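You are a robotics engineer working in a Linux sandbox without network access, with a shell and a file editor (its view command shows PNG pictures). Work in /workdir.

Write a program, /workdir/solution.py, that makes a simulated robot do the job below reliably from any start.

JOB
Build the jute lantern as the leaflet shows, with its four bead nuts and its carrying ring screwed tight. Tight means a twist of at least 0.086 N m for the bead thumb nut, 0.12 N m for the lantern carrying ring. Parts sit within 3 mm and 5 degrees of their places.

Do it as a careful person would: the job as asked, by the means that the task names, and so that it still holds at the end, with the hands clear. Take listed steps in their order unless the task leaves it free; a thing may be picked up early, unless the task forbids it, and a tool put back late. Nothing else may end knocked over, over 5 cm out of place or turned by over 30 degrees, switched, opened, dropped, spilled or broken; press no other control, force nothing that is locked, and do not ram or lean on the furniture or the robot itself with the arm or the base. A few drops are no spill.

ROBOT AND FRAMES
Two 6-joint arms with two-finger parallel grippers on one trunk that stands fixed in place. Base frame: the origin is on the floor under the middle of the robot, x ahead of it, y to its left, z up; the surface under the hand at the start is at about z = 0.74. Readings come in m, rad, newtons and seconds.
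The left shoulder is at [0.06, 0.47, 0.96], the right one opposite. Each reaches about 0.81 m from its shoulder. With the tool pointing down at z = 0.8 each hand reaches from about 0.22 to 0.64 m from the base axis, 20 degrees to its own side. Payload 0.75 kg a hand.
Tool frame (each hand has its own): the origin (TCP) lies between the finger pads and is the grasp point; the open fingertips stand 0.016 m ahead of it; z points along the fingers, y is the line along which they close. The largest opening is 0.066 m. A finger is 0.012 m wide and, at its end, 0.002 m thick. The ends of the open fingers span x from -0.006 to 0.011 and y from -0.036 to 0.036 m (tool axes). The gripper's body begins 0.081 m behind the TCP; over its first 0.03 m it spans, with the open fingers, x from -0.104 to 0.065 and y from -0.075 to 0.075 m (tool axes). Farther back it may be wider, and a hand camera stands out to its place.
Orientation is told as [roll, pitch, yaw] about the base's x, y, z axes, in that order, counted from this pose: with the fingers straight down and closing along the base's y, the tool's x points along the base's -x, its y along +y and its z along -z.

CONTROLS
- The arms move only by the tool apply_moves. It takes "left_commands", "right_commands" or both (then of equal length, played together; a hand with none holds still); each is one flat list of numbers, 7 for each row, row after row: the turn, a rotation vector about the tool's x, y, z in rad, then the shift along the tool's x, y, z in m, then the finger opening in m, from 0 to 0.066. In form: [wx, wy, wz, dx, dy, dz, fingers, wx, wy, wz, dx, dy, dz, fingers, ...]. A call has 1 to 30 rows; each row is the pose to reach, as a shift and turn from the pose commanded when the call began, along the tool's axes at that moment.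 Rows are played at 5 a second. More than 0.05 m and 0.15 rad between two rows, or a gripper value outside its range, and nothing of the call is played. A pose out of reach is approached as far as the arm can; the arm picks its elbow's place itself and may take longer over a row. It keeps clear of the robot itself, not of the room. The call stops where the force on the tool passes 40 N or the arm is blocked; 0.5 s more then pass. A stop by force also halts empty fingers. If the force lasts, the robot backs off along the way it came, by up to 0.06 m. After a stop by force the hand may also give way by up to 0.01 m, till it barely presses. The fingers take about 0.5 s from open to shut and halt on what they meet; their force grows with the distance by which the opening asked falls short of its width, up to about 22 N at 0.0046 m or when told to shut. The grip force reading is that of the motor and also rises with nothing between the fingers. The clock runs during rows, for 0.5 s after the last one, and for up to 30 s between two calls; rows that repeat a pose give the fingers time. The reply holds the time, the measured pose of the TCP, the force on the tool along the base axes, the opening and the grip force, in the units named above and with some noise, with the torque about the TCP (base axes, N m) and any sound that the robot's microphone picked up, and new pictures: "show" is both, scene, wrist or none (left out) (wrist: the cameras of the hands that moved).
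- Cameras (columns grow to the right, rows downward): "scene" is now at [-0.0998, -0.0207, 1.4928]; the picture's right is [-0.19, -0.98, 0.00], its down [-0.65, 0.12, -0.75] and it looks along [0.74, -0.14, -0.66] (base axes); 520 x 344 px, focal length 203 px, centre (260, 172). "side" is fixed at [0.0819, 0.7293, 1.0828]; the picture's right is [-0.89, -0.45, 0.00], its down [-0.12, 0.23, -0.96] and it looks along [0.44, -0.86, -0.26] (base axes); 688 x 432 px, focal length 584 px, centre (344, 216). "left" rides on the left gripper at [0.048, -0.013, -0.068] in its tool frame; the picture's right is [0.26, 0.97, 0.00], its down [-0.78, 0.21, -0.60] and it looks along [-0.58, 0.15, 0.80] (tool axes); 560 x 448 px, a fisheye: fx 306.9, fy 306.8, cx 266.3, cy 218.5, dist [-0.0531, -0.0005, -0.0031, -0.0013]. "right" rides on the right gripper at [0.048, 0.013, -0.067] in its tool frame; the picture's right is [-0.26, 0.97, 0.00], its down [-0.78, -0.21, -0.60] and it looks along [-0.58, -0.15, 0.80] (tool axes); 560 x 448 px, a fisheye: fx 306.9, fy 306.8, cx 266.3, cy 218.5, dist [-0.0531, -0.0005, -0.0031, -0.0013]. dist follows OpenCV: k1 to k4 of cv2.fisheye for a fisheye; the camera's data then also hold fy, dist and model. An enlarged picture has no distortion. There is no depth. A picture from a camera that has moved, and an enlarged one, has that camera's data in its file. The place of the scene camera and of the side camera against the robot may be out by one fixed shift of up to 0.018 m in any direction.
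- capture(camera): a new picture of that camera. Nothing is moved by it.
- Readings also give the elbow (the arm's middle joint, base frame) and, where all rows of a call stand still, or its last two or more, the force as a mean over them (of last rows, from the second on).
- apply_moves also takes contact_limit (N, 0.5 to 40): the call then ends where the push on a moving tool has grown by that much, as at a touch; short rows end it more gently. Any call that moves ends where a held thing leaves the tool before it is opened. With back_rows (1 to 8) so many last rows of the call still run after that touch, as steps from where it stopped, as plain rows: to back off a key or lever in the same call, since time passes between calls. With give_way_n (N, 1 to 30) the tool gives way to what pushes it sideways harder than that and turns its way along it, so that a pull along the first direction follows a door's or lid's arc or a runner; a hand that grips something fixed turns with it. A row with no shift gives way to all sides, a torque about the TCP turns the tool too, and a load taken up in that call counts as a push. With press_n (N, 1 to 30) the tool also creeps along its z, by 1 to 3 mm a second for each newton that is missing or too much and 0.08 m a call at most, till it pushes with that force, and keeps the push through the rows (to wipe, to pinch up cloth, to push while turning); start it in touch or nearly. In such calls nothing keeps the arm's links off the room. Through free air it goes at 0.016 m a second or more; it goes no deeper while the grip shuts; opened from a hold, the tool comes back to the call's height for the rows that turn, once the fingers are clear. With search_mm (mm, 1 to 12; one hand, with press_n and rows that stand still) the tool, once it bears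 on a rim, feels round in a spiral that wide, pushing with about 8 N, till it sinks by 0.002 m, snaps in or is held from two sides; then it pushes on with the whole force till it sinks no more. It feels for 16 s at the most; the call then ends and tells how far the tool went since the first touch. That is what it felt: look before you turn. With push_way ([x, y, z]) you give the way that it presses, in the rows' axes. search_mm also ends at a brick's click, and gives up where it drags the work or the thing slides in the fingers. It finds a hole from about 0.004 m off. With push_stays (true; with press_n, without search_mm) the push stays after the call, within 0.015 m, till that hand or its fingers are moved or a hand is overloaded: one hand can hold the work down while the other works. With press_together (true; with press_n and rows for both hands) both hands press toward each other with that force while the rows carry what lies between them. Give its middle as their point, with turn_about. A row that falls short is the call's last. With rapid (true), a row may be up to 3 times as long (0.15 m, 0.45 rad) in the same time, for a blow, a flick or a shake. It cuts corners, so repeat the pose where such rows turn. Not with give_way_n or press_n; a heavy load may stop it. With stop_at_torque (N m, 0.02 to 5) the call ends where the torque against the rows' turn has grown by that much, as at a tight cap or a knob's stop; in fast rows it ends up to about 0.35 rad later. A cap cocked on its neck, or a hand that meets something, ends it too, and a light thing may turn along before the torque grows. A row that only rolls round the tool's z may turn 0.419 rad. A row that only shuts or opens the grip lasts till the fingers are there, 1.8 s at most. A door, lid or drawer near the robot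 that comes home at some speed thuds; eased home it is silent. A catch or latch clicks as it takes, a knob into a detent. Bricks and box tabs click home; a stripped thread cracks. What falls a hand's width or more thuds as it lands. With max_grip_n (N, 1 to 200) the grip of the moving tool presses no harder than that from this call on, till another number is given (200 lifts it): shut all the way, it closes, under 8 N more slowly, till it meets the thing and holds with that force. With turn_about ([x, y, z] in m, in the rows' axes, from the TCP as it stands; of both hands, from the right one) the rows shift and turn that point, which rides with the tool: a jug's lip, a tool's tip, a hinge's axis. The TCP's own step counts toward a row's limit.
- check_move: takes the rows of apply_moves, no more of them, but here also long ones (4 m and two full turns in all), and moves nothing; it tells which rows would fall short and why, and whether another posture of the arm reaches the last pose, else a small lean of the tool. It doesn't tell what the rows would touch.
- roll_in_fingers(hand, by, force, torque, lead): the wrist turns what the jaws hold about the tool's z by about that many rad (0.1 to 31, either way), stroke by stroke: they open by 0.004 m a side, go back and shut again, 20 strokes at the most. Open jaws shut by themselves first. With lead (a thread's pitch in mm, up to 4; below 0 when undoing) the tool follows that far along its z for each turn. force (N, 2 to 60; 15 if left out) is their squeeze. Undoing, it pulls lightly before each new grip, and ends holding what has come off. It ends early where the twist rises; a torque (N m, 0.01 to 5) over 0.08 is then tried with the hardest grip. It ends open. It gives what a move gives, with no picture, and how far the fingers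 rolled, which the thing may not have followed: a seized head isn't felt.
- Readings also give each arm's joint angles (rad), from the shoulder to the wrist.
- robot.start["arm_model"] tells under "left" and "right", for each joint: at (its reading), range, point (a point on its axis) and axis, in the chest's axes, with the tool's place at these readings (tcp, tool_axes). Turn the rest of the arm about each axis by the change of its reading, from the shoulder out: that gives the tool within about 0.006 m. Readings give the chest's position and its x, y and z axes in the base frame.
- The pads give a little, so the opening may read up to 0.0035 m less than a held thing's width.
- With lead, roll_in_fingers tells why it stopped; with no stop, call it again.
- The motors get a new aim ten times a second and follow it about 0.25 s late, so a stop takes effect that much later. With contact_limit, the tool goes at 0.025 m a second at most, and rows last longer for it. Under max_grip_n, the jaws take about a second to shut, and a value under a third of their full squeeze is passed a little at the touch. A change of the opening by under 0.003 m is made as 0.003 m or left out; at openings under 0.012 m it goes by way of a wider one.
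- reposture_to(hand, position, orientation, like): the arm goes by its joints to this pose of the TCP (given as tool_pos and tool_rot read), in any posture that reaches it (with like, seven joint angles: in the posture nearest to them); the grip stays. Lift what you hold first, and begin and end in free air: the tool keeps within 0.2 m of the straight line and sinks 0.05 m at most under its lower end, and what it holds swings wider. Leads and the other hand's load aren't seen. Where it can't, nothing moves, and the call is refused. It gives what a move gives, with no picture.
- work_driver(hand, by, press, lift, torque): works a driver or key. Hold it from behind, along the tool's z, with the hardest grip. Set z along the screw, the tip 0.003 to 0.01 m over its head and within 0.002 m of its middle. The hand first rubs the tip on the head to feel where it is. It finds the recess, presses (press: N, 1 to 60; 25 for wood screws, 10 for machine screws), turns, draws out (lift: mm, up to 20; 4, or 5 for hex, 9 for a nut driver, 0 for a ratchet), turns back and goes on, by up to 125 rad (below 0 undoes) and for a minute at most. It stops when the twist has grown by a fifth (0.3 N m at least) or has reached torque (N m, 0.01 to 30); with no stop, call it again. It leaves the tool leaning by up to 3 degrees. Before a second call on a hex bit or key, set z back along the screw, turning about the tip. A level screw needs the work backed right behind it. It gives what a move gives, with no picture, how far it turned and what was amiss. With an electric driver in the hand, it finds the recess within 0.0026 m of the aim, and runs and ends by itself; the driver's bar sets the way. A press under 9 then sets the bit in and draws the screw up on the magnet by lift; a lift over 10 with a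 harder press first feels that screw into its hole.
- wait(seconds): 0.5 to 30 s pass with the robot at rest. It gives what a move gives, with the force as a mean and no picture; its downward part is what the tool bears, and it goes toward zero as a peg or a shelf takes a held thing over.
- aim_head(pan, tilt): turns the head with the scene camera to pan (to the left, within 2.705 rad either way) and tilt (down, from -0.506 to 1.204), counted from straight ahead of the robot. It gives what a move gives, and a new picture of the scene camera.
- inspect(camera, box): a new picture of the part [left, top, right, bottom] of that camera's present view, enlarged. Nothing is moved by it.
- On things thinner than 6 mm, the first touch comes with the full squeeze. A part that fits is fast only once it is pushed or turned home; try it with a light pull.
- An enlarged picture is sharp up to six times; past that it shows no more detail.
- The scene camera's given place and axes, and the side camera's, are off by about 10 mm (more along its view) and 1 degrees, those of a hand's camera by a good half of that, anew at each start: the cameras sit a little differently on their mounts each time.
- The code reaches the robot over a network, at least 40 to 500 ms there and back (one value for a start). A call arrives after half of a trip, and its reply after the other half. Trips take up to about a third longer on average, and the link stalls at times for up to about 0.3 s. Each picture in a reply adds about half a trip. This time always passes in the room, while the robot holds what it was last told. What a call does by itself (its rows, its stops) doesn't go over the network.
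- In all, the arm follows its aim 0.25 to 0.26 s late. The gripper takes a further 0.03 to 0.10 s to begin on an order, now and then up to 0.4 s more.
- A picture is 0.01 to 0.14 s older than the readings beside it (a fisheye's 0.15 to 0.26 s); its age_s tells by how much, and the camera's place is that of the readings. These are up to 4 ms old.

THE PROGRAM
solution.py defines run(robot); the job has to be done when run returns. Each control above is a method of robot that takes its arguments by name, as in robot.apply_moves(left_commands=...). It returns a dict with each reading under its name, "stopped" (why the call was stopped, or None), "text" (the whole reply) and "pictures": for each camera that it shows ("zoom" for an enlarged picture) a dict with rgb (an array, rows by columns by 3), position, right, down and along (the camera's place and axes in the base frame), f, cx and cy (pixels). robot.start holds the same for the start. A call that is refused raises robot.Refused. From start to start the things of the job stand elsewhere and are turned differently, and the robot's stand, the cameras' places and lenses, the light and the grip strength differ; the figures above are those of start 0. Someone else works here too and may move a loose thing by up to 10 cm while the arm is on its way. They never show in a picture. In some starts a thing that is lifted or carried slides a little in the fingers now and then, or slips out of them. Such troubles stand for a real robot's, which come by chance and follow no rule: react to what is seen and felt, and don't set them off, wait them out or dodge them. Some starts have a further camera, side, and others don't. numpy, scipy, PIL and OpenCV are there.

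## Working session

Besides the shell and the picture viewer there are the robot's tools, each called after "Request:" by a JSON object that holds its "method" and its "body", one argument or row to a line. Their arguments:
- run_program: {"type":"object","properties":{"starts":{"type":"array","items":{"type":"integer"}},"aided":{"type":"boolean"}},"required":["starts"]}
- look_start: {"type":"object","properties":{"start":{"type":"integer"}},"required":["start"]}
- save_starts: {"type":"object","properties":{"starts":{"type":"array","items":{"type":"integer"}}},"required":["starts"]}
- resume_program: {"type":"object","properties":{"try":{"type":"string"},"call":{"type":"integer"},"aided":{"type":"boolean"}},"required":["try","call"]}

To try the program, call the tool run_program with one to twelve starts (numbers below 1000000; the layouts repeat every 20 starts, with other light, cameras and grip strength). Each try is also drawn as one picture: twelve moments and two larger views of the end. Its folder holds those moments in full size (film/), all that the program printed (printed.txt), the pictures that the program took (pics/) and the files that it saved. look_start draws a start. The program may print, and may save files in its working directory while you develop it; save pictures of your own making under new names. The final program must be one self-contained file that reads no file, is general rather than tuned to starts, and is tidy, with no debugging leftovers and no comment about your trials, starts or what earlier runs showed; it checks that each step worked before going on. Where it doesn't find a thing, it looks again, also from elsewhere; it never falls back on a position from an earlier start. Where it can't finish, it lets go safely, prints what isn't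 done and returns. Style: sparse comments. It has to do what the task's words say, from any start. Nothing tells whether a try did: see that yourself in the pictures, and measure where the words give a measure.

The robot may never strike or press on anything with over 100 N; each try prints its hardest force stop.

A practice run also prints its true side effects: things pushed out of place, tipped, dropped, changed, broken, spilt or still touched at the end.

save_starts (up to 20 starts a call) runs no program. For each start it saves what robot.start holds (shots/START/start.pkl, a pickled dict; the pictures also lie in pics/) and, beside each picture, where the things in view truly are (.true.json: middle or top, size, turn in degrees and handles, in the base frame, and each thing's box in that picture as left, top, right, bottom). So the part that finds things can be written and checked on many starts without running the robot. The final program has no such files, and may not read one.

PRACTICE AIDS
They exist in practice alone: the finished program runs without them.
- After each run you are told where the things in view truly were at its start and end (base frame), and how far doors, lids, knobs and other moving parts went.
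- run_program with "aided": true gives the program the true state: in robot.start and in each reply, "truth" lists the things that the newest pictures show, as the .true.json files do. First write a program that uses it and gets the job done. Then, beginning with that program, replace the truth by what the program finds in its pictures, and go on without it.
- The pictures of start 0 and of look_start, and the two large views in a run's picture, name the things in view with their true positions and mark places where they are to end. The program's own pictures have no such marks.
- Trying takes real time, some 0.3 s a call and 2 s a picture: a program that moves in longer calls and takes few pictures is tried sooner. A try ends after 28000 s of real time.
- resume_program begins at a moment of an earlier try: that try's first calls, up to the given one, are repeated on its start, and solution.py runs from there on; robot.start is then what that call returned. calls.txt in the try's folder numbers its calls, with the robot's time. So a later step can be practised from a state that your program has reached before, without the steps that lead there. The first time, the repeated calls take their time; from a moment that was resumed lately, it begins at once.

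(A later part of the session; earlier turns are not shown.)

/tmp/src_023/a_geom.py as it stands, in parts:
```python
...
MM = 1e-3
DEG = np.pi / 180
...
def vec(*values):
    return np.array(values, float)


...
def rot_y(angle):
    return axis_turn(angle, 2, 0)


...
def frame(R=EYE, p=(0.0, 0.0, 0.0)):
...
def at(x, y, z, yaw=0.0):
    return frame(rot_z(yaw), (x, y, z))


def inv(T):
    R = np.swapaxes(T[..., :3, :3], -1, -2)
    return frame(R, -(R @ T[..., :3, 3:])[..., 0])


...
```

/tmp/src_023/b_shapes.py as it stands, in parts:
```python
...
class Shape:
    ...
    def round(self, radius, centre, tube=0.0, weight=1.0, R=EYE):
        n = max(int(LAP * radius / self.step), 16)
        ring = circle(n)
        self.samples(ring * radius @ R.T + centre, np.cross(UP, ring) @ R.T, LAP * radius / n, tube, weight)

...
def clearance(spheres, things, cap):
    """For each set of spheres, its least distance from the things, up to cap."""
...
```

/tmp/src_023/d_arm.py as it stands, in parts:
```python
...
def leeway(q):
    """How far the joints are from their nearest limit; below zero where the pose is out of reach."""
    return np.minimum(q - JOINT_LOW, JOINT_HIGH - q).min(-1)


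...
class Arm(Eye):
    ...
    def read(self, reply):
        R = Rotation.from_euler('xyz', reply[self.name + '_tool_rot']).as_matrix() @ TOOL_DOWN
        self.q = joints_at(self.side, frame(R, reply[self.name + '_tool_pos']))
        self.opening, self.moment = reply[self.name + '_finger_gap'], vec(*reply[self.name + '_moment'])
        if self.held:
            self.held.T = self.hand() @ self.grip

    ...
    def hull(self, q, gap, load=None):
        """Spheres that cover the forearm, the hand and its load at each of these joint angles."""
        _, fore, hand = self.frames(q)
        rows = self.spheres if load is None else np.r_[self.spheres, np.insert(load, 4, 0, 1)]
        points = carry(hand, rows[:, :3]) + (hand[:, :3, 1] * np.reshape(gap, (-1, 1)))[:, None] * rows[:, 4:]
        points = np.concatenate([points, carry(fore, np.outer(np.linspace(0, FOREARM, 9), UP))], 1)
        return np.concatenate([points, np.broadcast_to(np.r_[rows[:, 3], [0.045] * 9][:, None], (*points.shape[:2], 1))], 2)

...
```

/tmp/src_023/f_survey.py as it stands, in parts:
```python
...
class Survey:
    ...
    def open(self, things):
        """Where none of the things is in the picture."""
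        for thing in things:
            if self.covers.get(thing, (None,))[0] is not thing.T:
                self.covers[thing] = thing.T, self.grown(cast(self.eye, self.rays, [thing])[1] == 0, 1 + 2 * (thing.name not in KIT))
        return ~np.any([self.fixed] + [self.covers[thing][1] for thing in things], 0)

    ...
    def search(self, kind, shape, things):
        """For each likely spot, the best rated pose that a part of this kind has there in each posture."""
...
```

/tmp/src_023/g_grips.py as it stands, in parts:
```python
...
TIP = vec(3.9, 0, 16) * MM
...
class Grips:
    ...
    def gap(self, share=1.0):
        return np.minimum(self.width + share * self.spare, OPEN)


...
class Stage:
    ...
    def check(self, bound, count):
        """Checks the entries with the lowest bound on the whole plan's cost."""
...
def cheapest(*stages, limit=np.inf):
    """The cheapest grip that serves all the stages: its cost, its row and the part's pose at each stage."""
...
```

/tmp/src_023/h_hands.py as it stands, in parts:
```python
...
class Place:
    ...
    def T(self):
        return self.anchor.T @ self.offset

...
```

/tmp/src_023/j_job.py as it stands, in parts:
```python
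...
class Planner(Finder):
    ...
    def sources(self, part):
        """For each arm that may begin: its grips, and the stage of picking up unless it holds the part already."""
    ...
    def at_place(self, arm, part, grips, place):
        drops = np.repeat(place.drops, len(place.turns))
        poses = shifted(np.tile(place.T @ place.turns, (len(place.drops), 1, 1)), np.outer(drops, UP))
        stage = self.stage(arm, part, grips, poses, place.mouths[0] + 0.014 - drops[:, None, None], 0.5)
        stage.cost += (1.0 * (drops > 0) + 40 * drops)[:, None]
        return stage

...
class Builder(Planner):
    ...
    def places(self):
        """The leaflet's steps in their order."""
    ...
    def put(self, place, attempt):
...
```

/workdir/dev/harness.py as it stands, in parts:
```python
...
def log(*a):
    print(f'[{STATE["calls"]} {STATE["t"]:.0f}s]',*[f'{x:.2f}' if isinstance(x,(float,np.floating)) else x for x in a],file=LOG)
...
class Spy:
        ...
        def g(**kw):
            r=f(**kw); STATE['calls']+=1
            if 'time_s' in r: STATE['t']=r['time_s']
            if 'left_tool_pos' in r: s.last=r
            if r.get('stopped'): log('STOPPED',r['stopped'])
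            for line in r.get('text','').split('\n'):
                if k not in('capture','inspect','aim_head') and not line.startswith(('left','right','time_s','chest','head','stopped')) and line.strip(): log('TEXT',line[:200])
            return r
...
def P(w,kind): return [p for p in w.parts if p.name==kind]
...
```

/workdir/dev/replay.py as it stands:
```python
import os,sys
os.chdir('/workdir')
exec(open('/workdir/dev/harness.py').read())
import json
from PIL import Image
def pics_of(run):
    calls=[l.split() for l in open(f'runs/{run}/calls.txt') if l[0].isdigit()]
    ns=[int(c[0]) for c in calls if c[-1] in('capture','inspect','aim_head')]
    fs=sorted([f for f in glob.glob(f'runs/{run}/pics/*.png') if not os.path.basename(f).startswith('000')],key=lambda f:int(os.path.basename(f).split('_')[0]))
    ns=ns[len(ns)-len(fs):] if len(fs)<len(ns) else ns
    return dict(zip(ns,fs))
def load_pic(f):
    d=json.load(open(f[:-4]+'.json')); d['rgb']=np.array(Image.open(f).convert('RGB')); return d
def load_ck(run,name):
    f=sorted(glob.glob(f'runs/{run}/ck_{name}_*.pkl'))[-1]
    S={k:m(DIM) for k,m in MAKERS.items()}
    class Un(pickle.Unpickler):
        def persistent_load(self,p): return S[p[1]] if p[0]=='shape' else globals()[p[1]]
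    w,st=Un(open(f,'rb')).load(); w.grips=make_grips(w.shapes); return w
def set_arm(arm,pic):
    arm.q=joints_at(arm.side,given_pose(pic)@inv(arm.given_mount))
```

```bash
cd /workdir && for s in 122 128; do echo == $s; awk '/STEP 0/{f=1} /STEP 1 /{f=0} f' runs/023_start$s/log.txt | grep -v -E "\] look|GONE|FOUND" | cut -c1-190 | head -48; done
```

```text
== 122
[73 85s] STEP 0 socket
[80 92s] EXAMINED socket p[-156.34  333.9    -0.5 ] lean[-0.2   0.23] yaw-0.0
[80 92s] PLAN socket 4.20 pick left
[83 102s]     socket 0.83/372 p[-157.48  335.1    -0.27] lean[-0.21 -0.49] yaw84.0 d [ 0.72 -0.01  0.02 -1.14  1.19  0.22]
[89 109s] grip socket 48.80 50.00 [-0.18 -0.1  -0.1   0.19 -0.22 -0.17]
[92 112s]     socket 0.82/402 p[-156.94  334.3    36.64] lean[-0.09 -0.51] yaw84.0 d [-0.05  0.12 -0.   -0.15  0.13  0.18]
[92 112s] PLAN socket 4.15 set_down left
[97 123s]     socket 0.80/427 p[-131.88   29.7    14.15] lean[ 0.31 -0.04] yaw-54.4 d [-0.14  0.03  0.   -0.33 -0.8  -0.14]
[107 134s]     socket 0.84/370 p[-129.15   27.84   -0.36] lean[-0.35  0.27] yaw-54.0 d [-0.27 -0.35  0.01  0.85 -2.16 -0.36]
[107 134s] PLAN socket 2.80 pick right
[113 156s]     socket 0.76/310 p[-128.98   28.52   -0.51] lean[-0.62 -0.46] yaw78.0 d [ 0.73 -0.27  0.04  0.18  0.68 -0.15]
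[116 160s] grip socket 4.70 6.00 [-0.22 -0.02 -0.12 -0.36 -0.69 -0.66]
[119 163s]     socket 0.78/225 p[-130.94   28.46   36.92] lean[-1.4 -1.9] yaw78.3 d [ 1.47 -0.99  0.   -0.85 -0.24  0.83]
[119 163s] PLAN socket 5.65 set_down right
[123 167s]     socket 0.72/229 p[-129.42   29.75   16.65] lean[-0.02 -0.17] yaw71.7 d [ 0.13  0.02 -0.   -0.01 -0.07  0.06]
[130 175s]     socket 0.77/316 p[-129.12   30.85   -0.35] lean[-0.67 -0.32] yaw72.0 d [ 0.32 -0.67  0.    0.88  0.85 -0.35]
[130 175s] PLAN socket 2.84 pick right
[133 180s]     socket 0.73/296 p[-128.84   30.83   -0.63] lean[-0.7  -0.22] yaw66.0 d [-0.09 -0.03 -0.01  0.28 -0.02 -0.28]
[138 186s] grip socket 5.10 6.00 [-0.07 -0.05  0.09  0.81 -0.59 -0.63]
[141 189s]     socket 0.76/232 p[-128.77   31.35   36.02] lean[-1.54 -0.91] yaw66.3 d [ 0.6  -0.91  0.   -0.58  0.31  0.68]
[141 189s] PLAN socket 5.66 set_down right
[145 193s]     socket 0.72/227 p[-129.24   28.97   16.8 ] lean[-0.26  0.  ] yaw72.0 d [ 0.11 -0.14 -0.   -0.18  0.08  0.27]
[152 201s]     socket 0.78/312 p[-128.16   31.53   -0.42] lean[-0.69 -0.38] yaw72.0 d [ 0.38 -0.69  0.    1.84  1.53 -0.42]
[152 201s] PLAN socket 2.85 pick right
[155 206s]     socket 0.74/294 p[-128.01   31.52   -0.66] lean[-0.69 -0.3 ] yaw66.0 d [-0.08  0.   -0.01  0.15 -0.01 -0.24]
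[159 211s] grip socket 5.10 6.00 [ 0.05  0.12 -0.37 -0.59  0.36 -0.09]
[162 214s]     socket 0.76/230 p[-128.7    32.81   36.22] lean[-2.05 -0.97] yaw65.7 d [ 0.73 -1.5   0.   -0.31  0.53  1.71]
[162 214s] TROUBLE Trouble('no hand can bring the socket to its place')
[163 214s] PLAN socket 5.67 set_down right
[167 218s]     socket 0.74/233 p[-129.81   29.43   17.38] lean[-0.28  0.05] yaw71.9 d [ 0.11 -0.08 -0.   -0.25 -0.11  0.2 ]
[174 226s]     socket 0.77/319 p[-129.26   31.03   -0.43] lean[-0.64 -0.39] yaw72.0 d [ 0.39 -0.64  0.    0.74  1.03 -0.43]
[174 226s] PLAN socket 3.93 pick right
[177 233s]     socket 0.74/307 p[-129.01   31.1    -0.68] lean[-0.73 -0.33] yaw66.0 d [-0.06 -0.09 -0.01  0.24  0.07 -0.25]
[180 237s] grip socket 5.10 6.00 [ 0.05  0.08  0.02  0.3  -0.05 -1.07]
[183 240s]     socket 0.76/233 p[-130.02   30.26   36.39] lean[-2.2  -0.73] yaw65.6 d [ 0.29 -1.58 -0.01 -0.34  0.06  1.02]
[183 240s] PLAN socket 6.76 set_down right
[187 243s]     socket 0.74/245 p[-129.7    30.21   18.99] lean[-1.14 -1.49] yaw65.7 d [ 1.35 -0.9  -0.04 -0.19  0.1   0.2 ]
[194 252s]     socket 0.77/310 p[-128.76   31.46   -0.43] lean[-0.7 -0.3] yaw66.0 d [ 0.3  -0.7  -0.    1.24  1.46 -0.43]
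[194 252s] PLAN socket 3.93 pick right
[197 258s]     socket 0.74/286 p[-128.64   31.49   -0.6 ] lean[-0.65 -0.25] yaw66.0 d [-0.04  0.05 -0.    0.12  0.03 -0.17]
[200 262s] grip socket 5.10 6.00 [-0.01 -0.2  -0.05  0.44  0.18  0.63]
[203 264s]     socket 0.75/235 p[-128.89   31.54   35.32] lean[-2.67 -0.57] yaw66.2 d [ 0.35 -2.25 -0.01 -0.39  0.26  0.89]
[203 264s] PLAN socket 6.71 set_down right
[207 268s]     socket 0.73/245 p[-128.61   29.77   17.91] lean[-0.13 -0.05] yaw65.7 d [ 0.08 -0.26 -0.01 -0.07 -0.13  0.31]
[214 276s]     socket 0.77/315 p[-129.09   30.99   -0.34] lean[-0.79 -0.35] yaw66.0 d [ 0.35 -0.79 -0.    0.91  0.99 -0.34]
[214 276s] PLAN socket 3.93 pick right
[217 282s]     socket 0.74/304 p[-128.83   31.     -0.79] lean[-0.83 -0.33] yaw66.0 d [-0.01 -0.05 -0.    0.26  0.01 -0.45]
[220 286s] grip socket 5.10 6.00 [ 0.09  0.14 -0.11  0.37  0.58  0.05]
== 128
[73 115s] STEP 0 socket
[80 123s] EXAMINED socket p[-124.44  258.15   -0.57] lean[-0.47 -0.01] yaw0.0
[80 123s] PLAN socket 3.92 pick left
[83 133s]     socket 0.81/381 p[-125.36  257.68   -0.15] lean[0.12 0.66] yaw-96.0 d [-0.67  0.59 -0.05 -0.91 -0.47  0.42]
[87 141s] grip socket 48.60 50.00 [-0.06 -0.28  0.11 -0.16 -0.14 -0.67]
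[90 144s]     socket 0.78/404 p[-123.33  256.87   38.09] lean[-0.09  0.6 ] yaw-96.2 d [ 0.16  0.19 -0.    0.42  0.33  0.05]
[90 144s] PLAN socket 3.86 set_down left
[95 157s]     socket 0.76/401 p[-162.47   32.64   11.71] lean[ 0.54 -0.69] yaw-66.0 d [-0.04  0.01  0.   -0.38 -0.71  0.07]
[102 167s]     socket 0.79/381 p[-159.96   28.74   -0.19] lean[-0.19  0.46] yaw-66.0 d [-0.46 -0.19  0.01  0.04 -1.26 -0.19]
[102 167s] PLAN socket 2.45 pick right
[108 191s]     socket 0.78/333 p[-160.13   29.25   -0.11] lean[-0.66 -0.41] yaw78.1 d [ 0.87 -0.47  0.06 -0.17  0.51  0.08]
[111 197s] grip socket 5.20 6.00 [ 0.12 -0.05 -0.16  0.11 -0.1   0.62]
[114 200s]     socket 0.75/284 p[-159.74   29.5    38.68] lean[-2.29 -1.1 ] yaw78.2 d [ 0.6  -1.49 -0.   -0.44 -0.01  1.08]
[114 200s] PLAN socket 5.21 set_down right
[118 206s]     socket 0.69/301 p[-157.69   30.94   17.48] lean[-0.28 -0.09] yaw60.0 d [-0.01  0.02  0.    0.73  0.17 -0.84]
[125 217s]     socket 0.77/342 p[-159.02   30.38   -0.2 ] lean[-0.7  -0.25] yaw60.0 d [ 0.25 -0.7  -0.    0.98  0.38 -0.2 ]
[125 217s] PLAN socket 2.45 pick right
[128 224s]     socket 0.72/316 p[-158.25   30.46   -0.41] lean[-0.94 -0.41] yaw48.0 d [ 0.17 -0.24  0.01  0.77  0.08 -0.2 ]
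[131 230s] grip socket 4.40 6.00 [ 0.26 -0.16 -0.1   0.26  0.57  0.88]
[134 233s]     socket 0.74/274 p[-158.75   32.16   37.36] lean[-2.57 -0.07] yaw48.3 d [-0.27 -1.55 -0.01  0.28  0.96  1.03]
[134 233s] PLAN socket 5.21 set_down right
[138 238s]     socket 0.72/287 p[-160.98   29.99   16.96] lean[-0.26  0.18] yaw60.0 d [-0.05 -0.31 -0.    0.1  -0.07 -0.21]
[145 249s]     socket 0.76/324 p[-158.59   32.     -0.48] lean[-0.7  -0.26] yaw60.0 d [ 0.26 -0.7  -0.    1.41  2.   -0.48]
[145 249s] PLAN socket 2.46 pick right
[148 257s]     socket 0.75/329 p[-158.43   31.87   -0.38] lean[-0.79 -0.3 ] yaw42.0 d [ 0.04 -0.09 -0.    0.16 -0.14  0.1 ]
[153 265s] grip socket 5.20 6.00 [-0.25  0.01  0.07 -0.45  0.46 -0.35]
[156 268s]     socket 0.73/286 p[-159.11   32.32   35.83] lean[-2.01  0.2 ] yaw41.6 d [-0.36 -1.24 -0.01 -0.16  0.45  0.72]
[156 268s] TROUBLE Trouble('no hand can bring the socket to its place')
[158 271s] PLAN socket 5.23 set_down right
[162 276s]     socket 0.69/293 p[-159.75   29.66   16.8 ] lean[-0.12  0.24] yaw60.0 d [-0.06 -0.31 -0.    0.12 -0.07 -0.14]
[169 287s]     socket 0.77/328 p[-158.76   30.13   -0.41] lean[-0.73 -0.24] yaw60.0 d [ 0.24 -0.73  0.    1.24  0.13 -0.41]
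[169 287s] PLAN socket 2.46 pick right
[172 295s]     socket 0.76/325 p[-158.58   29.89   -0.42] lean[-0.82 -0.34] yaw42.0 d [ 0.1  -0.1   0.01  0.18 -0.23 -0.01]
[179 305s] grip socket 4.40 6.00 [ 0.49 -0.19 -0.3   0.08  0.57  0.87]
[182 308s]     socket 0.74/275 p[-158.46   31.88   36.48] lean[-0.72 -1.41] yaw41.7 d [ 1.1   0.14  0.02 -0.27  1.07  0.09]
[182 308s] PLAN socket 2.31 insert right
[191 331s]     socket 0.73/483 p[-0.06 -0.6  29.07] lean[1.09 0.35] yaw59.5 d [-0.08  0.59 -0.01 -0.62 -0.11  0.2 ]
[191 331s] insert socket h 17.00 due inf misses 0 [-0.36  1.07 -0.54 -0.37 -0.4 ] [-0.19  0.13  0.03]
[201 341s]     socket 0.81/344 p[ 0.26 -0.83 12.18] lean[0.06 0.25] yaw60.0 d [-0.25  0.33 -0.01 -0.17 -0.36  0.03]
[201 341s] insert socket h 0.09 due 4.00 misses 0 [-0.27  0.02 -0.01  0.05 -0.58] [-0.09  0.12  0.03]
[209 349s]     socket 0.84/496 p[ 0.22 -0.84 12.13] lean[-0.01 -0.05] yaw60.0 d [ 0.29 -0.07 -0.   -0.03 -0.44  0.25]
[209 349s] PLACED socket 0.84 0.64 0.11 0.05
[209 349s] CHECKPOINT 1
```

```bash
cd /workdir && cat > /tmp/t2.py <<'EOF'
exec(open('/workdir/dev/replay.py').read())
note=lambda *a:None
for run,p in (('023_start122',(-129,30,0)),('023_start128',(-160,30,0))):
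    w=load_ck(run,'0'); w.overviews=[]; arm=w.arms[0]
    s=P(w,'socket')[0]; s.T=at(*vec(*p)*MM); place=next(w.places())
    grips,picks=w.sources(s)[arm]; put=w.at_place(arm,s,grips,place)
    cost,j,poses=cheapest(*picks,put); g=grips[j]; k=put.cost[:,j].argmin()
    print(run,cost,'gripcost',g.cost,'tilt',np.arccos(-g.T[2,2])/DEG,'drop',poses[1][2,3]/MM,'put',put.cost[k,j],'free',leeway(put.q[:,k,j]),'n ok',np.isfinite(put.cost[:,j]).sum())
    put.check(np.where(np.arange(put.cost.shape[1])==j,put.cost,np.inf),1000); print('  costs',put.cost[:,j][np.isfinite(put.cost[:,j])].round(1))
    for n in range(5): print('   room',n,[(t.name,round(float(clearance(arm.hull(put.q[n,k,j][None],g.gap(.5) if n<3 else g.width),[t],.012)[0])/MM,1)) for t in put.things if clearance(arm.hull(put.q[n,k,j][None],g.gap(.5)),[t],.012)[0]<.012])
    for ang in (-3,-2,-1,0,1,2,3):
        arm.held,arm.hold=s,g; piv=at(*TIP)@frame(rot_y(ang*DEG))@at(*-TIP); arm.grip=piv@inv(g.T)
        gr,_=w.sources(s)[arm]; st=w.at_place(arm,s,gr,place); print('  pivot',ang,round(cheapest(st)[0],2)); arm.held=None
EOF
OPENBLAS_NUM_THREADS=1 python3 /tmp/t2.py; awk '/STEP 0/{f=1} /STEP 1 /{f=0} f' runs/023_start122/log.txt | grep -v -E "\] look|GONE|FOUND" | cut -c1-190 | tail -22
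```

```text
023_start122 2.78951900481026 gripcost 1.5274155677808037 tilt 15.000000000000018 drop 12.012535806177612 put 1.1929413195369323 free [0.01 0.04 0.03 0.04 0.02] n ok 4
  costs [2.  1.2 3.1 2.3]
   room 0 [('base', 2.8)]
   room 1 [('base', 2.9)]
   room 2 [('base', 2.9)]
   room 3 [('base', 2.9)]
   room 4 [('base', 2.9)]
  pivot -3 inf
  pivot -2 inf
  pivot -1 3.01
  pivot 0 2.72
  pivot 1 3.54
  pivot 2 4.43
  pivot 3 7.23
023_start128 2.441504312050741 gripcost 1.5274155677808037 tilt 15.000000000000018 drop 12.004278269523127 put 0.8678029196566076 free [0.16 0.21 0.19 0.19 0.17] n ok 12
  costs [1.7 0.9 2.8 2. ]
   room 0 [('base', 2.8)]
   room 1 [('base', 2.9)]
   room 2 [('base', 2.9)]
   room 3 [('base', 2.9)]
   room 4 [('base', 2.9)]
  pivot -3 3.15
  pivot -2 2.74
  pivot -1 2.55
  pivot 0 2.4
  pivot 1 3.3
  pivot 2 4.23
  pivot 3 7.06
[308 415s]     socket 0.76/443 p[ 1.72 -0.85 28.91] lean[ 0.31 -1.22] yaw59.9 d [ 1.39 -0.06 -0.01  0.26  0.34  0.37]
[308 415s] insert socket h 16.84 due inf misses 0 [ 1.21  0.29 -0.1   1.51 -0.82] [-0.11  0.19  0.06]
[312 420s] TROUBLE Trouble('the right arm does not reach that far')
[314 422s] PLAN socket 5.95 set_down right
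[320 441s]     socket 0.83/259 p[ 109.48 -241.43   15.36] lean[-1.01 -0.41] yaw48.0 d [ 0.41 -1.22 -0.01  0.29  0.33  0.01]
[329 451s]     socket 0.85/322 p[ 113.11 -240.05   -0.32] lean[-0.38 -0.07] yaw48.0 d [ 0.07 -0.38 -0.    3.11 -0.05 -0.32]
[329 451s] PLAN socket 2.93 pick right
[332 456s]     socket 0.82/288 p[ 113.44 -240.     -0.52] lean[-0.55 -0.29] yaw48.0 d [ 0.22 -0.17  0.01  0.32  0.05 -0.2 ]
[335 460s] grip socket 5.10 6.00 [ 0.37 -0.17 -0.19  0.96  0.41 -0.95]
[338 463s]     socket 0.83/236 p[ 114.85 -239.43   36.38] lean[-1.69 -0.29] yaw48.0 d [ 0.2  -1.17 -0.    0.35  1.21  0.27]
[338 463s] PLAN socket 4.50 insert right
[346 482s]     socket 0.77/397 p[-1.61 -0.25 27.8 ] lean[1.5  0.21] yaw60.2 d [-0.24  1.3   0.01 -0.41 -0.21  0.13]
[346 482s] insert socket h 15.77 due inf misses 0 [-0.22  1.49  0.3  -0.84  0.67] [ 0.13 -0.16 -0.04]
[355 488s]     socket 0.78/381 p[ 1.42  1.41 19.74] lean[-0.31 -0.4 ] yaw59.9 d [ 0.06  0.03  0.    0.13 -0.11 -0.16]
[355 488s] insert socket h 7.70 due 4.00 misses 0 [ 0.37 -0.33  0.01  2.13  2.38] [-0.15  0.17  0.01]
[368 498s]     socket 0.84/271 p[ 0.18 -1.3  15.02] lean[0.26 0.39] yaw60.8 d [-0.68  0.63 -0.01 -0.71 -0.35 -0.05]
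[368 498s] insert socket h 3.00 due 5.70 misses 1 [-0.4   0.25  0.86  0.53 -0.34] [-0.07  0.17  0.01]
[374 500s]     socket 0.84/267 p[ 0.49 -0.64 12.4 ] lean[-0.02 -0.07] yaw60.0 d [-0.17  0.13 -0.    0.54  0.43  0.1 ]
[374 500s] insert socket h 0.37 due 1.30 misses 0 [ 0.04 -0.03  0.03  0.76  0.22] [-0.04  0.   -0.04]
[382 505s]     socket 0.83/418 p[ 0.52 -0.58 12.05] lean[-0.04  0.02] yaw60.0 d [-0.09 -0.02  0.    0.6   0.14 -2.15]
[382 505s] PLACED socket 0.83 0.41 0.03 0.06
[382 505s] CHECKPOINT 1
```

```bash
cd /workdir && cat > tools/plans.py <<'EOF'
import re,sys,glob
for d in sorted(glob.glob(f'/workdir/runs/{sys.argv[1]}*')):
    out=[];cur=None
    for l in open(d+'/log.txt'):
        m=re.search(r'STEP (\d+) (\w+)',l)
        if m: cur=[m[1]+m[2][:3]]; out.append(cur)
        m=re.search(r'PLAN \w+ (\S+) (\w+) (\w)',l)
        if m:
            s=f'{m[2][:3]}{m[3].upper()}{float(m[1]):.1f}'
            if len(cur)>1 and cur[-1][:3]==s[:3]=='pic': cur.pop()
            cur.append(s)
        if 'TROUBLE' in l: cur.append('!!')
        if re.search(r'\] insert ',l): cur.append('.')
    print(d.split('start')[-1],' | '.join(' '.join(c).replace(' .','.') for c in out if '!!' in c or c.count('.')>int(sys.argv[2])+5*(c[0][1:]=='pos')+4*(c[0][1:]=='pan') or any(float(x[4:])>2.5 for x in c[1:] if len(x)>4) ))
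EOF
python3 tools/plans.py 023 5
```

```text
121 0soc picL8.5 setL8.5 picR7.2 insR6.3.. | 1can picR3.3 setR4.9 picR3.3 insR3.4.. | 2pos picL2.7 insL2.7....... | 6pan picL4.8 hanL4.8 insR3.4..... | 13nut picL0.9 insL0.4.......
122 0soc picL4.2 setL4.2 picR2.8 setR5.7 picR2.8 setR5.7 picR2.9 !! setR5.7 picR3.9 setR6.8 picR3.9 setR6.7 picR3.9 setR6.7 !! picR3.9 setR7.1 picR3.0 setR6.0 picR3.0 insR3.9. !! setR6.0 picR2.9 insR4.5.... | 1can picR3.3 setR4.9 picR3.3 insR3.3.. | 2pos picL2.8 insL2.7....... | 6pan picR3.7 insR3.2....... | 8pan picR1.9 sloR3.5... picR1.9 insR2.4..... | 13nut picR1.0 setR4.3 picR1.2 insR0.3.. | 15roo picR0.2 insR0.1...... | 16rin NonNinf !! NonNinf !! NonNinf !! NonNinf !! NonNinf !! NonNinf !!
123 
124 
125 0soc picL2.0 !! picL2.1 setL1.9 picR0.5 insR0.6.. | 11nut picR0.8 insR0.3. !! setR2.6 picR0.8 insR0.2.. | 13nut picR1.1 insR0.8......
127 0soc picL3.3 setL2.3 picR0.5 insR0.4..
128 0soc picL3.9 setL3.9 picR2.5 setR5.2 picR2.5 setR5.2 picR2.5 !! setR5.2 picR2.5 insR2.3.. | 1can picR3.0 setR2.6 picR1.4 insR1.6... | 6pan picL4.3 hanL4.4 insR2.8..... | 11nut picR1.3 setR4.1 picR1.6 insR0.5.... !!
131 
132 0soc picL3.4 setL3.4 picR2.1 insR1.6... | 12nut picR0.8 insR0.7............ | 16rin picR0.9 !! picR0.9 insR0.9..
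134 0soc picL6.5 setL3.6 picR0.6 insR0.6.. | 11nut picR0.4 !! picR1.4 setR3.1 picR1.1 insR0.2..
136 0soc picL2.8 setL2.7 picR0.7 !! picR1.2 insR0.9.. | 13nut picL1.6 setL3.1 picR0.7 insR0.1...
137 12nut picR1.0 insR0.4. !! setR2.8 picR0.9 insR0.3.. | 16rin NonNinf !! NonNinf !! NonNinf !! NonNinf !! NonNinf !! NonNinf !!
```

```bash
cd /workdir && show(){ awk "/STEP $2 /{f=1} /ARC/{if(f)exit} /STEP $(($2+1)) /{f=0} f" runs/023_start$1/log.txt | grep -v -E "\] look|GONE|FOUND" | sed 's/  */ /g' | cut -c1-150 | sed -n "$3"; echo; }; show 122 13 '3,9p'; show 128 11 '5,11p'; show 136 13 '3,9p'; show 125 11 '3,13p'; show 137 12 '3,12p'
```

```text
[1686 2433s] EXAMINED nut p[-167.06 -95.46 8.11] lean[-3.56 -1.32] yaw0.0
[1686 2433s] PLAN nut 1.01 pick right
[1689 2440s] nut 0.80/85 p[-166.96 -96.34 8. ] lean[-3.85 -1.17] yaw-0.1 d [-0.14 -0.29 -0.13 0.11 -0.88 -0.11]
[1693 2445s] grip nut 19.50 20.50 [-0.01 -0.07 -0.28 -0.97 0.95 -1.16]
[1696 2448s] nut 0.68/79 p[-165.08 -93.99 47.26] lean[-1.44 -2.4 ] yaw-0.0 d [ 1.08 2.71 0.15 -0.15 0.35 0.41]
[1696 2448s] PLAN nut 4.32 set_down right
[1701 2458s] nut 0.62/81 p[-161.22 0.84 26.03] lean[0.04 1.12] yaw-104.7 d [-1.23 0.14 0.02 -0.85 -0.49 0.1 ]

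[873 1564s] nut 0.69/92 p[-130.41 -87.54 8.09] lean[-0.93 3.23] yaw105.1 d [ 0.64 0.13 0. -0.49 -0.24 0.35]
[876 1570s] grip nut 19.80 20.50 [ 0.04 -0.3 0.32 0.46 0.98 0.05]
[879 1572s] nut 0.69/91 p[-129.47 -87.14 45.81] lean[-0.2 -2.51] yaw105.2 d [ 5.74 1.14 0.05 -0.46 0.34 0.44]
[879 1572s] PLAN nut 4.09 set_down right
[884 1585s] nut 0.57/91 p[-128.53 59.76 24.13] lean[-0.78 0.17] yaw14.8 d [ 0.2 -1.11 -0. 1.09 0.12 -0.99]
[891 1596s] nut 0.65/91 p[-129.19 59.71 7.6 ] lean[-0.42 -0.44] yaw15.1 d [ 0.44 -0.42 0.07 0.81 -0.29 -0.05]
[891 1596s] PLAN nut 1.56 pick right

[1236 2372s] EXAMINED nut p[-85.18 232.66 7.75] lean[ 0.42 -6.59] yaw0.0
[1236 2372s] PLAN nut 1.64 pick left
[1240 2386s] nut 0.67/87 p[-85.31 232.54 8.09] lean[ 0.3 -6.14] yaw-90.1 d [-0.45 -0.12 -0.08 -0.13 -0.12 0.34]
[1245 2394s] grip nut 19.70 20.50 [-0.07 -0.4 0.15 1.55 -0.73 1.13]
[1248 2397s] nut 0.69/87 p[-83.93 232.53 44.84] lean[-0.58 -0.33] yaw-90.2 d [-5.78 -0.66 -0.07 -0.1 -0.49 0.6 ]
[1248 2397s] PLAN nut 3.06 set_down left
[1253 2409s] nut 0.54/86 p[-160.34 150.23 24.17] lean[-3.12 0.62] yaw-14.8 d [-0.74 -3.28 0.02 1.13 -0.09 -0.54]

[833 1434s] EXAMINED nut p[ -88.02 -145.53 7.7 ] lean[-3.45 0.81] yaw-0.1
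[833 1434s] PLAN nut 0.77 pick right
[837 1447s] nut 0.65/87 p[ -88.2 -145.62 7.94] lean[-3.26 0.77] yaw164.9 d [ 0.04 0.2 0.01 -0.18 -0.09 0.24]
[845 1459s] grip nut 19.80 20.50 [ 0.29 -0.1 0.31 -2.36 -0.47 -0.36]
[848 1462s] nut 0.65/88 p[ -86.94 -146.62 45.39] lean[-3.18 0.17] yaw164.7 d [ 0.81 0.43 0.02 0.26 -0.78 0.28]
[848 1462s] PLAN nut 0.28 insert right
[857 1481s] nut 0.68/143 p[ 48.84 45.7 160.47] lean[-3.12 -1.84] yaw29.2 d [ 1.53 -3.06 -0.04 0.58 -0.69 -1.11]
[857 1481s] insert nut h 21.44 due inf misses 0 [ 1.83 -3.15 0.03 1.67 0.36] [-0.11 0.16 0.06]
[857 1481s] TROUBLE Trouble('the right arm does not reach that far')
[858 1481s] PLAN nut 2.57 set_down right
[863 1499s] nut 0.53/92 p[-163.82 119.97 23.01] lean[-0.65 -0.69] yaw45.0 d [ 1.05 -0.9 -0.01 0.17 0.49 -0.29]

[1000 1550s] EXAMINED nut p[-160.36 -240.55 6.97] lean[-2.98 5.19] yaw0.0
[1000 1550s] PLAN nut 0.98 pick right
[1004 1561s] nut 0.62/87 p[-161.46 -239.6 7.71] lean[-2.56 4.78] yaw119.9 d [ 0.42 0.41 -0.11 -1.11 0.95 0.74]
[1009 1568s] grip nut 19.70 20.50 [-0.19 0.2 -0.09 0.38 -0.5 0.34]
[1012 1571s] nut 0.68/89 p[-160.93 -239.75 45.26] lean[-0.89 4.48] yaw120.0 d [ 0.42 1.59 -0.1 0.45 -0.83 1.03]
[1012 1571s] PLAN nut 0.41 insert right
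[1021 1588s] nut 0.64/140 p[ 47.84 -44.86 157.79] lean[-1.49 -1.55] yaw45.3 d [ 1.61 -1.57 0.04 0.38 0.03 -0.7 ]
[1021 1588s] insert nut h 18.80 due inf misses 0 [ 1.56 -1.51 0.11 0.22 -0.36] [-0.13 0.19 0. ]
[1021 1588s] TROUBLE Trouble('the right arm does not reach that far')
[1022 1588s] PLAN nut 2.75 set_down right
```

```bash
cd /workdir && show(){ awk "/STEP $2 /{f=1} /ARC/{if(f)exit} /STEP $(($2+1)) /{f=0} f" runs/023_start$1/log.txt | grep -v -E "\] look|GONE|FOUND" | sed 's/  */ /g' | cut -c1-150 | sed -n "$3"; echo; }; show 132 12 '4,40p'; show 132 16 '1,20p'; show 121 0 '1,22p'
```

```text
[1083 1729s] PLAN nut 0.82 pick right
[1086 1736s] nut 0.63/88 p[-174.47 -50.56 7.27] lean[-0.93 6.42] yaw-75.1 d [ 0.31 0.08 -0.04 -0.8 -0.36 -0.26]
[1094 1747s] grip nut 19.70 20.50 [-0.02 0.06 -0.12 -0.81 -0.35 0.97]
[1097 1749s] nut 0.67/80 p[-173.18 -49.17 44.05] lean[-0.08 3.23] yaw-75.5 d [ 3.19 0.95 -0.04 -0.21 0.92 0.86]
[1097 1749s] PLAN nut 0.72 insert right
[1106 1768s] nut 0.69/139 p[ 45.22 -46.97 159.54] lean[-0.16 0.52] yaw-134.4 d [-0.25 -0.43 0. 0.17 -0.07 -0.47]
[1106 1768s] insert nut h 20.51 due inf misses 0 [-0.51 -0.16 0.43 1.14 -1.61] [ 0.16 -0.19 -0.02]
[1117 1778s] nut 0.69/139 p[ 43.62 -45.3 146.88] lean[-0.92 -0.43] yaw-134.8 d [ 0.22 -0.7 -0.01 -0.01 0.28 0.15]
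[1117 1778s] insert nut h 7.84 due 7.50 misses 0 [ 0.46 -0.94 0.13 -0.41 0.2 ] [-0.15 0.25 0.05]
[1130 1790s] nut 0.68/142 p[ 43.2 -45.15 146.88] lean[-0.43 0.22] yaw-132.6 d [-0.25 -0.23 -0. 0.13 -0.39 0.14]
[1130 1790s] insert nut h 7.87 due 7.50 misses 1 [-0.22 -0.43 2.57 -0.56 0.7 ] [-0.18 0.17 0.02]
[1143 1802s] nut 0.71/134 p[ 42.18 -48.1 146.83] lean[0.41 0.85] yaw-137.4 d [-0.73 0.48 0.01 -0.23 -0.24 0.5 ]
[1143 1802s] insert nut h 7.83 due 7.50 misses 2 [-0.86 0.39 -2.24 -1.74 -2.26] [-0.07 0.07 0.04]
[1156 1814s] nut 0.70/131 p[ 43.14 -46.68 146.94] lean[-0.35 0.07] yaw-135.3 d [-0.15 -0.27 -0.01 0.03 -0.06 0.08]
[1156 1814s] insert nut h 7.94 due 7.50 misses 3 [-0.06 -0.35 -0.16 -0.87 -0.89] [-0.19 0.19 0.06]
[1168 1825s] nut 0.70/129 p[ 42.88 -46.69 146.91] lean[-0.02 0.38] yaw-132.9 d [-0.61 0.17 0.01 -0.48 -0.52 0.6 ]
[1168 1825s] insert nut h 7.90 due 7.50 misses 4 [-0.37 -0.03 2. -1.72 -1.05] [-0.24 0.09 0.01]
[1181 1837s] nut 0.62/134 p[ 45.88 -47.62 146.72] lean[0.28 0.52] yaw-137.3 d [-0.58 0.44 0.02 0.64 0.06 -0.36]
[1181 1837s] insert nut h 7.67 due 7.50 misses 5 [-0.51 0.24 -2.67 -0.59 -2.25] [-0.17 0.15 0.02]
[1194 1849s] nut 0.71/134 p[ 46.12 -44.91 147.1 ] lean[-0.13 0.14] yaw-134.5 d [-0.19 -0.14 -0.01 -0.18 -0.05 0.55]
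[1194 1849s] insert nut h 8.09 due 7.50 misses 6 [-0.13 -0.13 0.11 1.01 0.37] [-0.2 0.2 0.01]
[1207 1862s] nut 0.69/135 p[ 45. -46.22 146.91] lean[-1.07 -0.66] yaw-132.2 d [ 0.37 -0.65 -0.03 -0.34 0.06 -0.09]
[1207 1862s] insert nut h 7.91 due 7.50 misses 7 [ 0.65 -1.08 2.33 -0.21 -0.96] [-0.02 0.22 0.06]
[1220 1874s] nut 0.62/138 p[ 46.86 -45.87 146.72] lean[-0.46 0.09] yaw-136.7 d [-0.04 -0.11 -0.01 0.34 0.11 0.09]
[1220 1874s] insert nut h 7.68 due 7.50 misses 8 [-0.07 -0.49 -2. 1.01 -0.62] [-0.19 0.13 -0.01]
[1226 1877s] nut 0.48/135 p[ 46.82 -45.06 144.92] lean[1.25 1.28] yaw-136.7 d [-1.28 1.64 0.07 0.09 0.3 0.03]
[1231 1877s] nut 0.48/141 p[ 45.56 -45.37 142.25] lean[3.14 2.38] yaw-136.7 d [-1.1 1.9 0.02 -1.27 -0.31 -2.67]
[1231 1877s] insert nut h 3.19 due 7.50 misses 8 [-2.41 3.13 -1.96 0.52 0.21] [-0.25 0.13 0.04]
[1237 1884s] nut 0.64/139 p[ 46.22 -46.05 138.37] lean[1.64 1.71] yaw-135.1 d [-1.7 1.5 0.08 1.08 -0.38 2.62]
[1237 1884s] insert nut h -0.71 due 1.50 misses 0 [-1.68 1.65 -0.37 1.29 -0.57] [-0.41 0.13 -0.12]
[1245 1890s] nut 0.80/165 p[ 46.03 -45.92 138.47] lean[1.9 1.6] yaw-135.0 d [ 0.03 0.34 -0.01 0.65 -0.2 -0.02]
[1245 1890s] PLACED nut 0.80 1.53 -0.54 2.47

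[1861 2985s] STEP 16 ring
[1872 3010s] EXAMINED ring p[ 172.89 -338.86 5.04] lean[-40.72 -38.84] yaw-47.8
[1872 3010s] PLAN ring 0.91 pick right
[1875 3017s] ring 0.71/225 p[ 172.65 -338.25 3.42] lean[-40.56 -38.95] yaw131.8 d [ 0.53 0.22 0.3 -0.24 0.61 -1.62]
[1883 3028s] grip ring 23.30 24.00 [-0.37 0.31 0.11 -0.93 -0.08 -1.25]
[1884 3031s] STOPPED stopped in row 7 (right hand): the held thing left the tool; the commanded pose is now the measured one
[1885 3032s] TROUBLE Stopped('the right arm was stopped in row 7 (right hand): the held thing left the tool; the commanded pose is now the measured on
[1900 3057s] EXAMINED ring p[ 174.62 -336.44 5.1 ] lean[-40.68 -38.74] yaw-44.9
[1900 3057s] PLAN ring 0.90 pick right
[1903 3063s] ring 0.69/226 p[ 174.36 -336.03 3.52] lean[-40.62 -38.8 ] yaw134.8 d [ 0.32 0.28 0.18 -0.26 0.41 -1.58]
[1911 3075s] grip ring 23.30 24.00 [-0.23 -0.41 0.04 2.91 -0.94 -0.62]
[1912 3077s] squash gap 23.3 F 12.0 f [ 1.4 -0.5 -4.8] m [ 0.04 -0.06 -0.03]
[1914 3077s] ring 0.77/209 p[ 177.77 -339.19 42.78] lean[-41.87 -37.23] yaw130.2 d [ 2.45 1.35 -1.27 -0.49 -0.03 0.78]
[1914 3077s] PLAN ring 0.88 insert right
[1918 3096s] squash gap 23.1 F 11.7 f [1.2 2.2 2.6] m [-0.08 0.04 -0.23]
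[1923 3096s] ring 0.71/283 p[ 1.25 1.46 206.35] lean[1.23 0.07] yaw-107.0 d [-0.51 0.28 -1.22 2.17 -0.01 -0.47]
[1923 3096s] roof 0.72/437 p[ -0.22 -0.28 119.43] lean[0.21 0.03] yaw-0.6 d [-0.2 -0.14 -0.04 -0.08 -0.28 0.5 ]
[1923 3096s] insert ring h 13.52 due inf misses 0 [-0.06 1.03 -1.38 1.2 1.7 ] [-0.1 0.08 -0.22]
[1929 3106s] squash gap 23.1 F 10.6 f [-0.4 1.4 5. ] m [-0.13 0. -0.21]
[1934 3106s] ring 0.66/330 p[ -0.08 0.4 193.21] lean[-0.44 0.03] yaw-106.8 d [ 0.05 -0.11 -1.29 -0.01 -0.04 0.37]

[72 116s] STEP 0 socket
[79 124s] EXAMINED socket p[-76.57 280.01 -0.54] lean[-0.42 -0. ] yaw0.1
[79 124s] PLAN socket 8.49 pick left
[82 135s] socket 0.83/362 p[-76.88 280.23 -0.13] lean[-0.67 -0.17] yaw12.1 d [ 0.17 -0.26 0.01 -0.31 0.22 0.41]
[89 147s] grip socket 47.40 50.00 [ 0.06 -0.01 -0.16 1.64 -0.61 0.73]
[92 150s] socket 0.80/377 p[-76.51 279.24 37.29] lean[-0.89 -0.4 ] yaw12.0 d [ 0.41 -0.14 0. 0.11 0.62 0.13]
[92 150s] PLAN socket 8.48 set_down left
[97 162s] socket 0.83/393 p[-131.52 62.21 9.47] lean[-0.08 0.28] yaw-65.8 d [-0.57 -0.08 0. -0.66 1.01 -4.72]
[104 172s] socket 0.85/351 p[-128.71 57.98 -0.08] lean[-0.35 0.29] yaw-66.0 d [-0.29 -0.35 0. 1.29 -2.02 -0.08]
[104 172s] PLAN socket 7.18 pick right
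[110 197s] socket 0.71/315 p[-128.26 58.46 -0.33] lean[-0.67 -0.43] yaw72.1 d [ 0.72 -0.32 0.05 0.46 0.49 -0.25]
[113 203s] grip socket 5.30 6.00 [ 0.23 -0.17 0.15 0.83 2.01 0.23]
[116 206s] socket 0.76/271 p[-127.78 59.55 36.79] lean[-2.14 -0.65] yaw72.1 d [ 0.36 -1.35 -0. 0.02 1.89 1.07]
[116 206s] PLAN socket 6.34 insert right
[124 224s] socket 0.75/428 p[ 0.56 0.26 27.84] lean[1.12 0.63] yaw54.0 d [-0.5 1.05 0.01 0.37 0.37 0.27]
[124 224s] insert socket h 15.77 due inf misses 0 [-0.65 1.08 0.01 0.31 0.33] [ 0.18 -0.1 -0.02]
[135 235s] socket 0.82/299 p[ 0.78 0.25 13.79] lean[0.49 0.43] yaw54.1 d [-0.54 0.54 0. -0.51 -0.57 -0.03]
[135 235s] insert socket h 1.70 due 4.00 misses 0 [-0.47 0.44 0.13 0.59 0.37] [ 0.08 -0.19 -0.03]
[143 244s] SLID [(0.84, 0), (0.84, 0)]
[148 244s] socket 0.84/454 p[ 0.8 0.02 12.07] lean[-0.06 0.04] yaw54.1 d [ 0.02 -0.02 0. 0.43 0.19 0.02]
[148 244s] PLACED socket 0.84 0.76 0.04 0.10
[148 244s] CHECKPOINT 1
```

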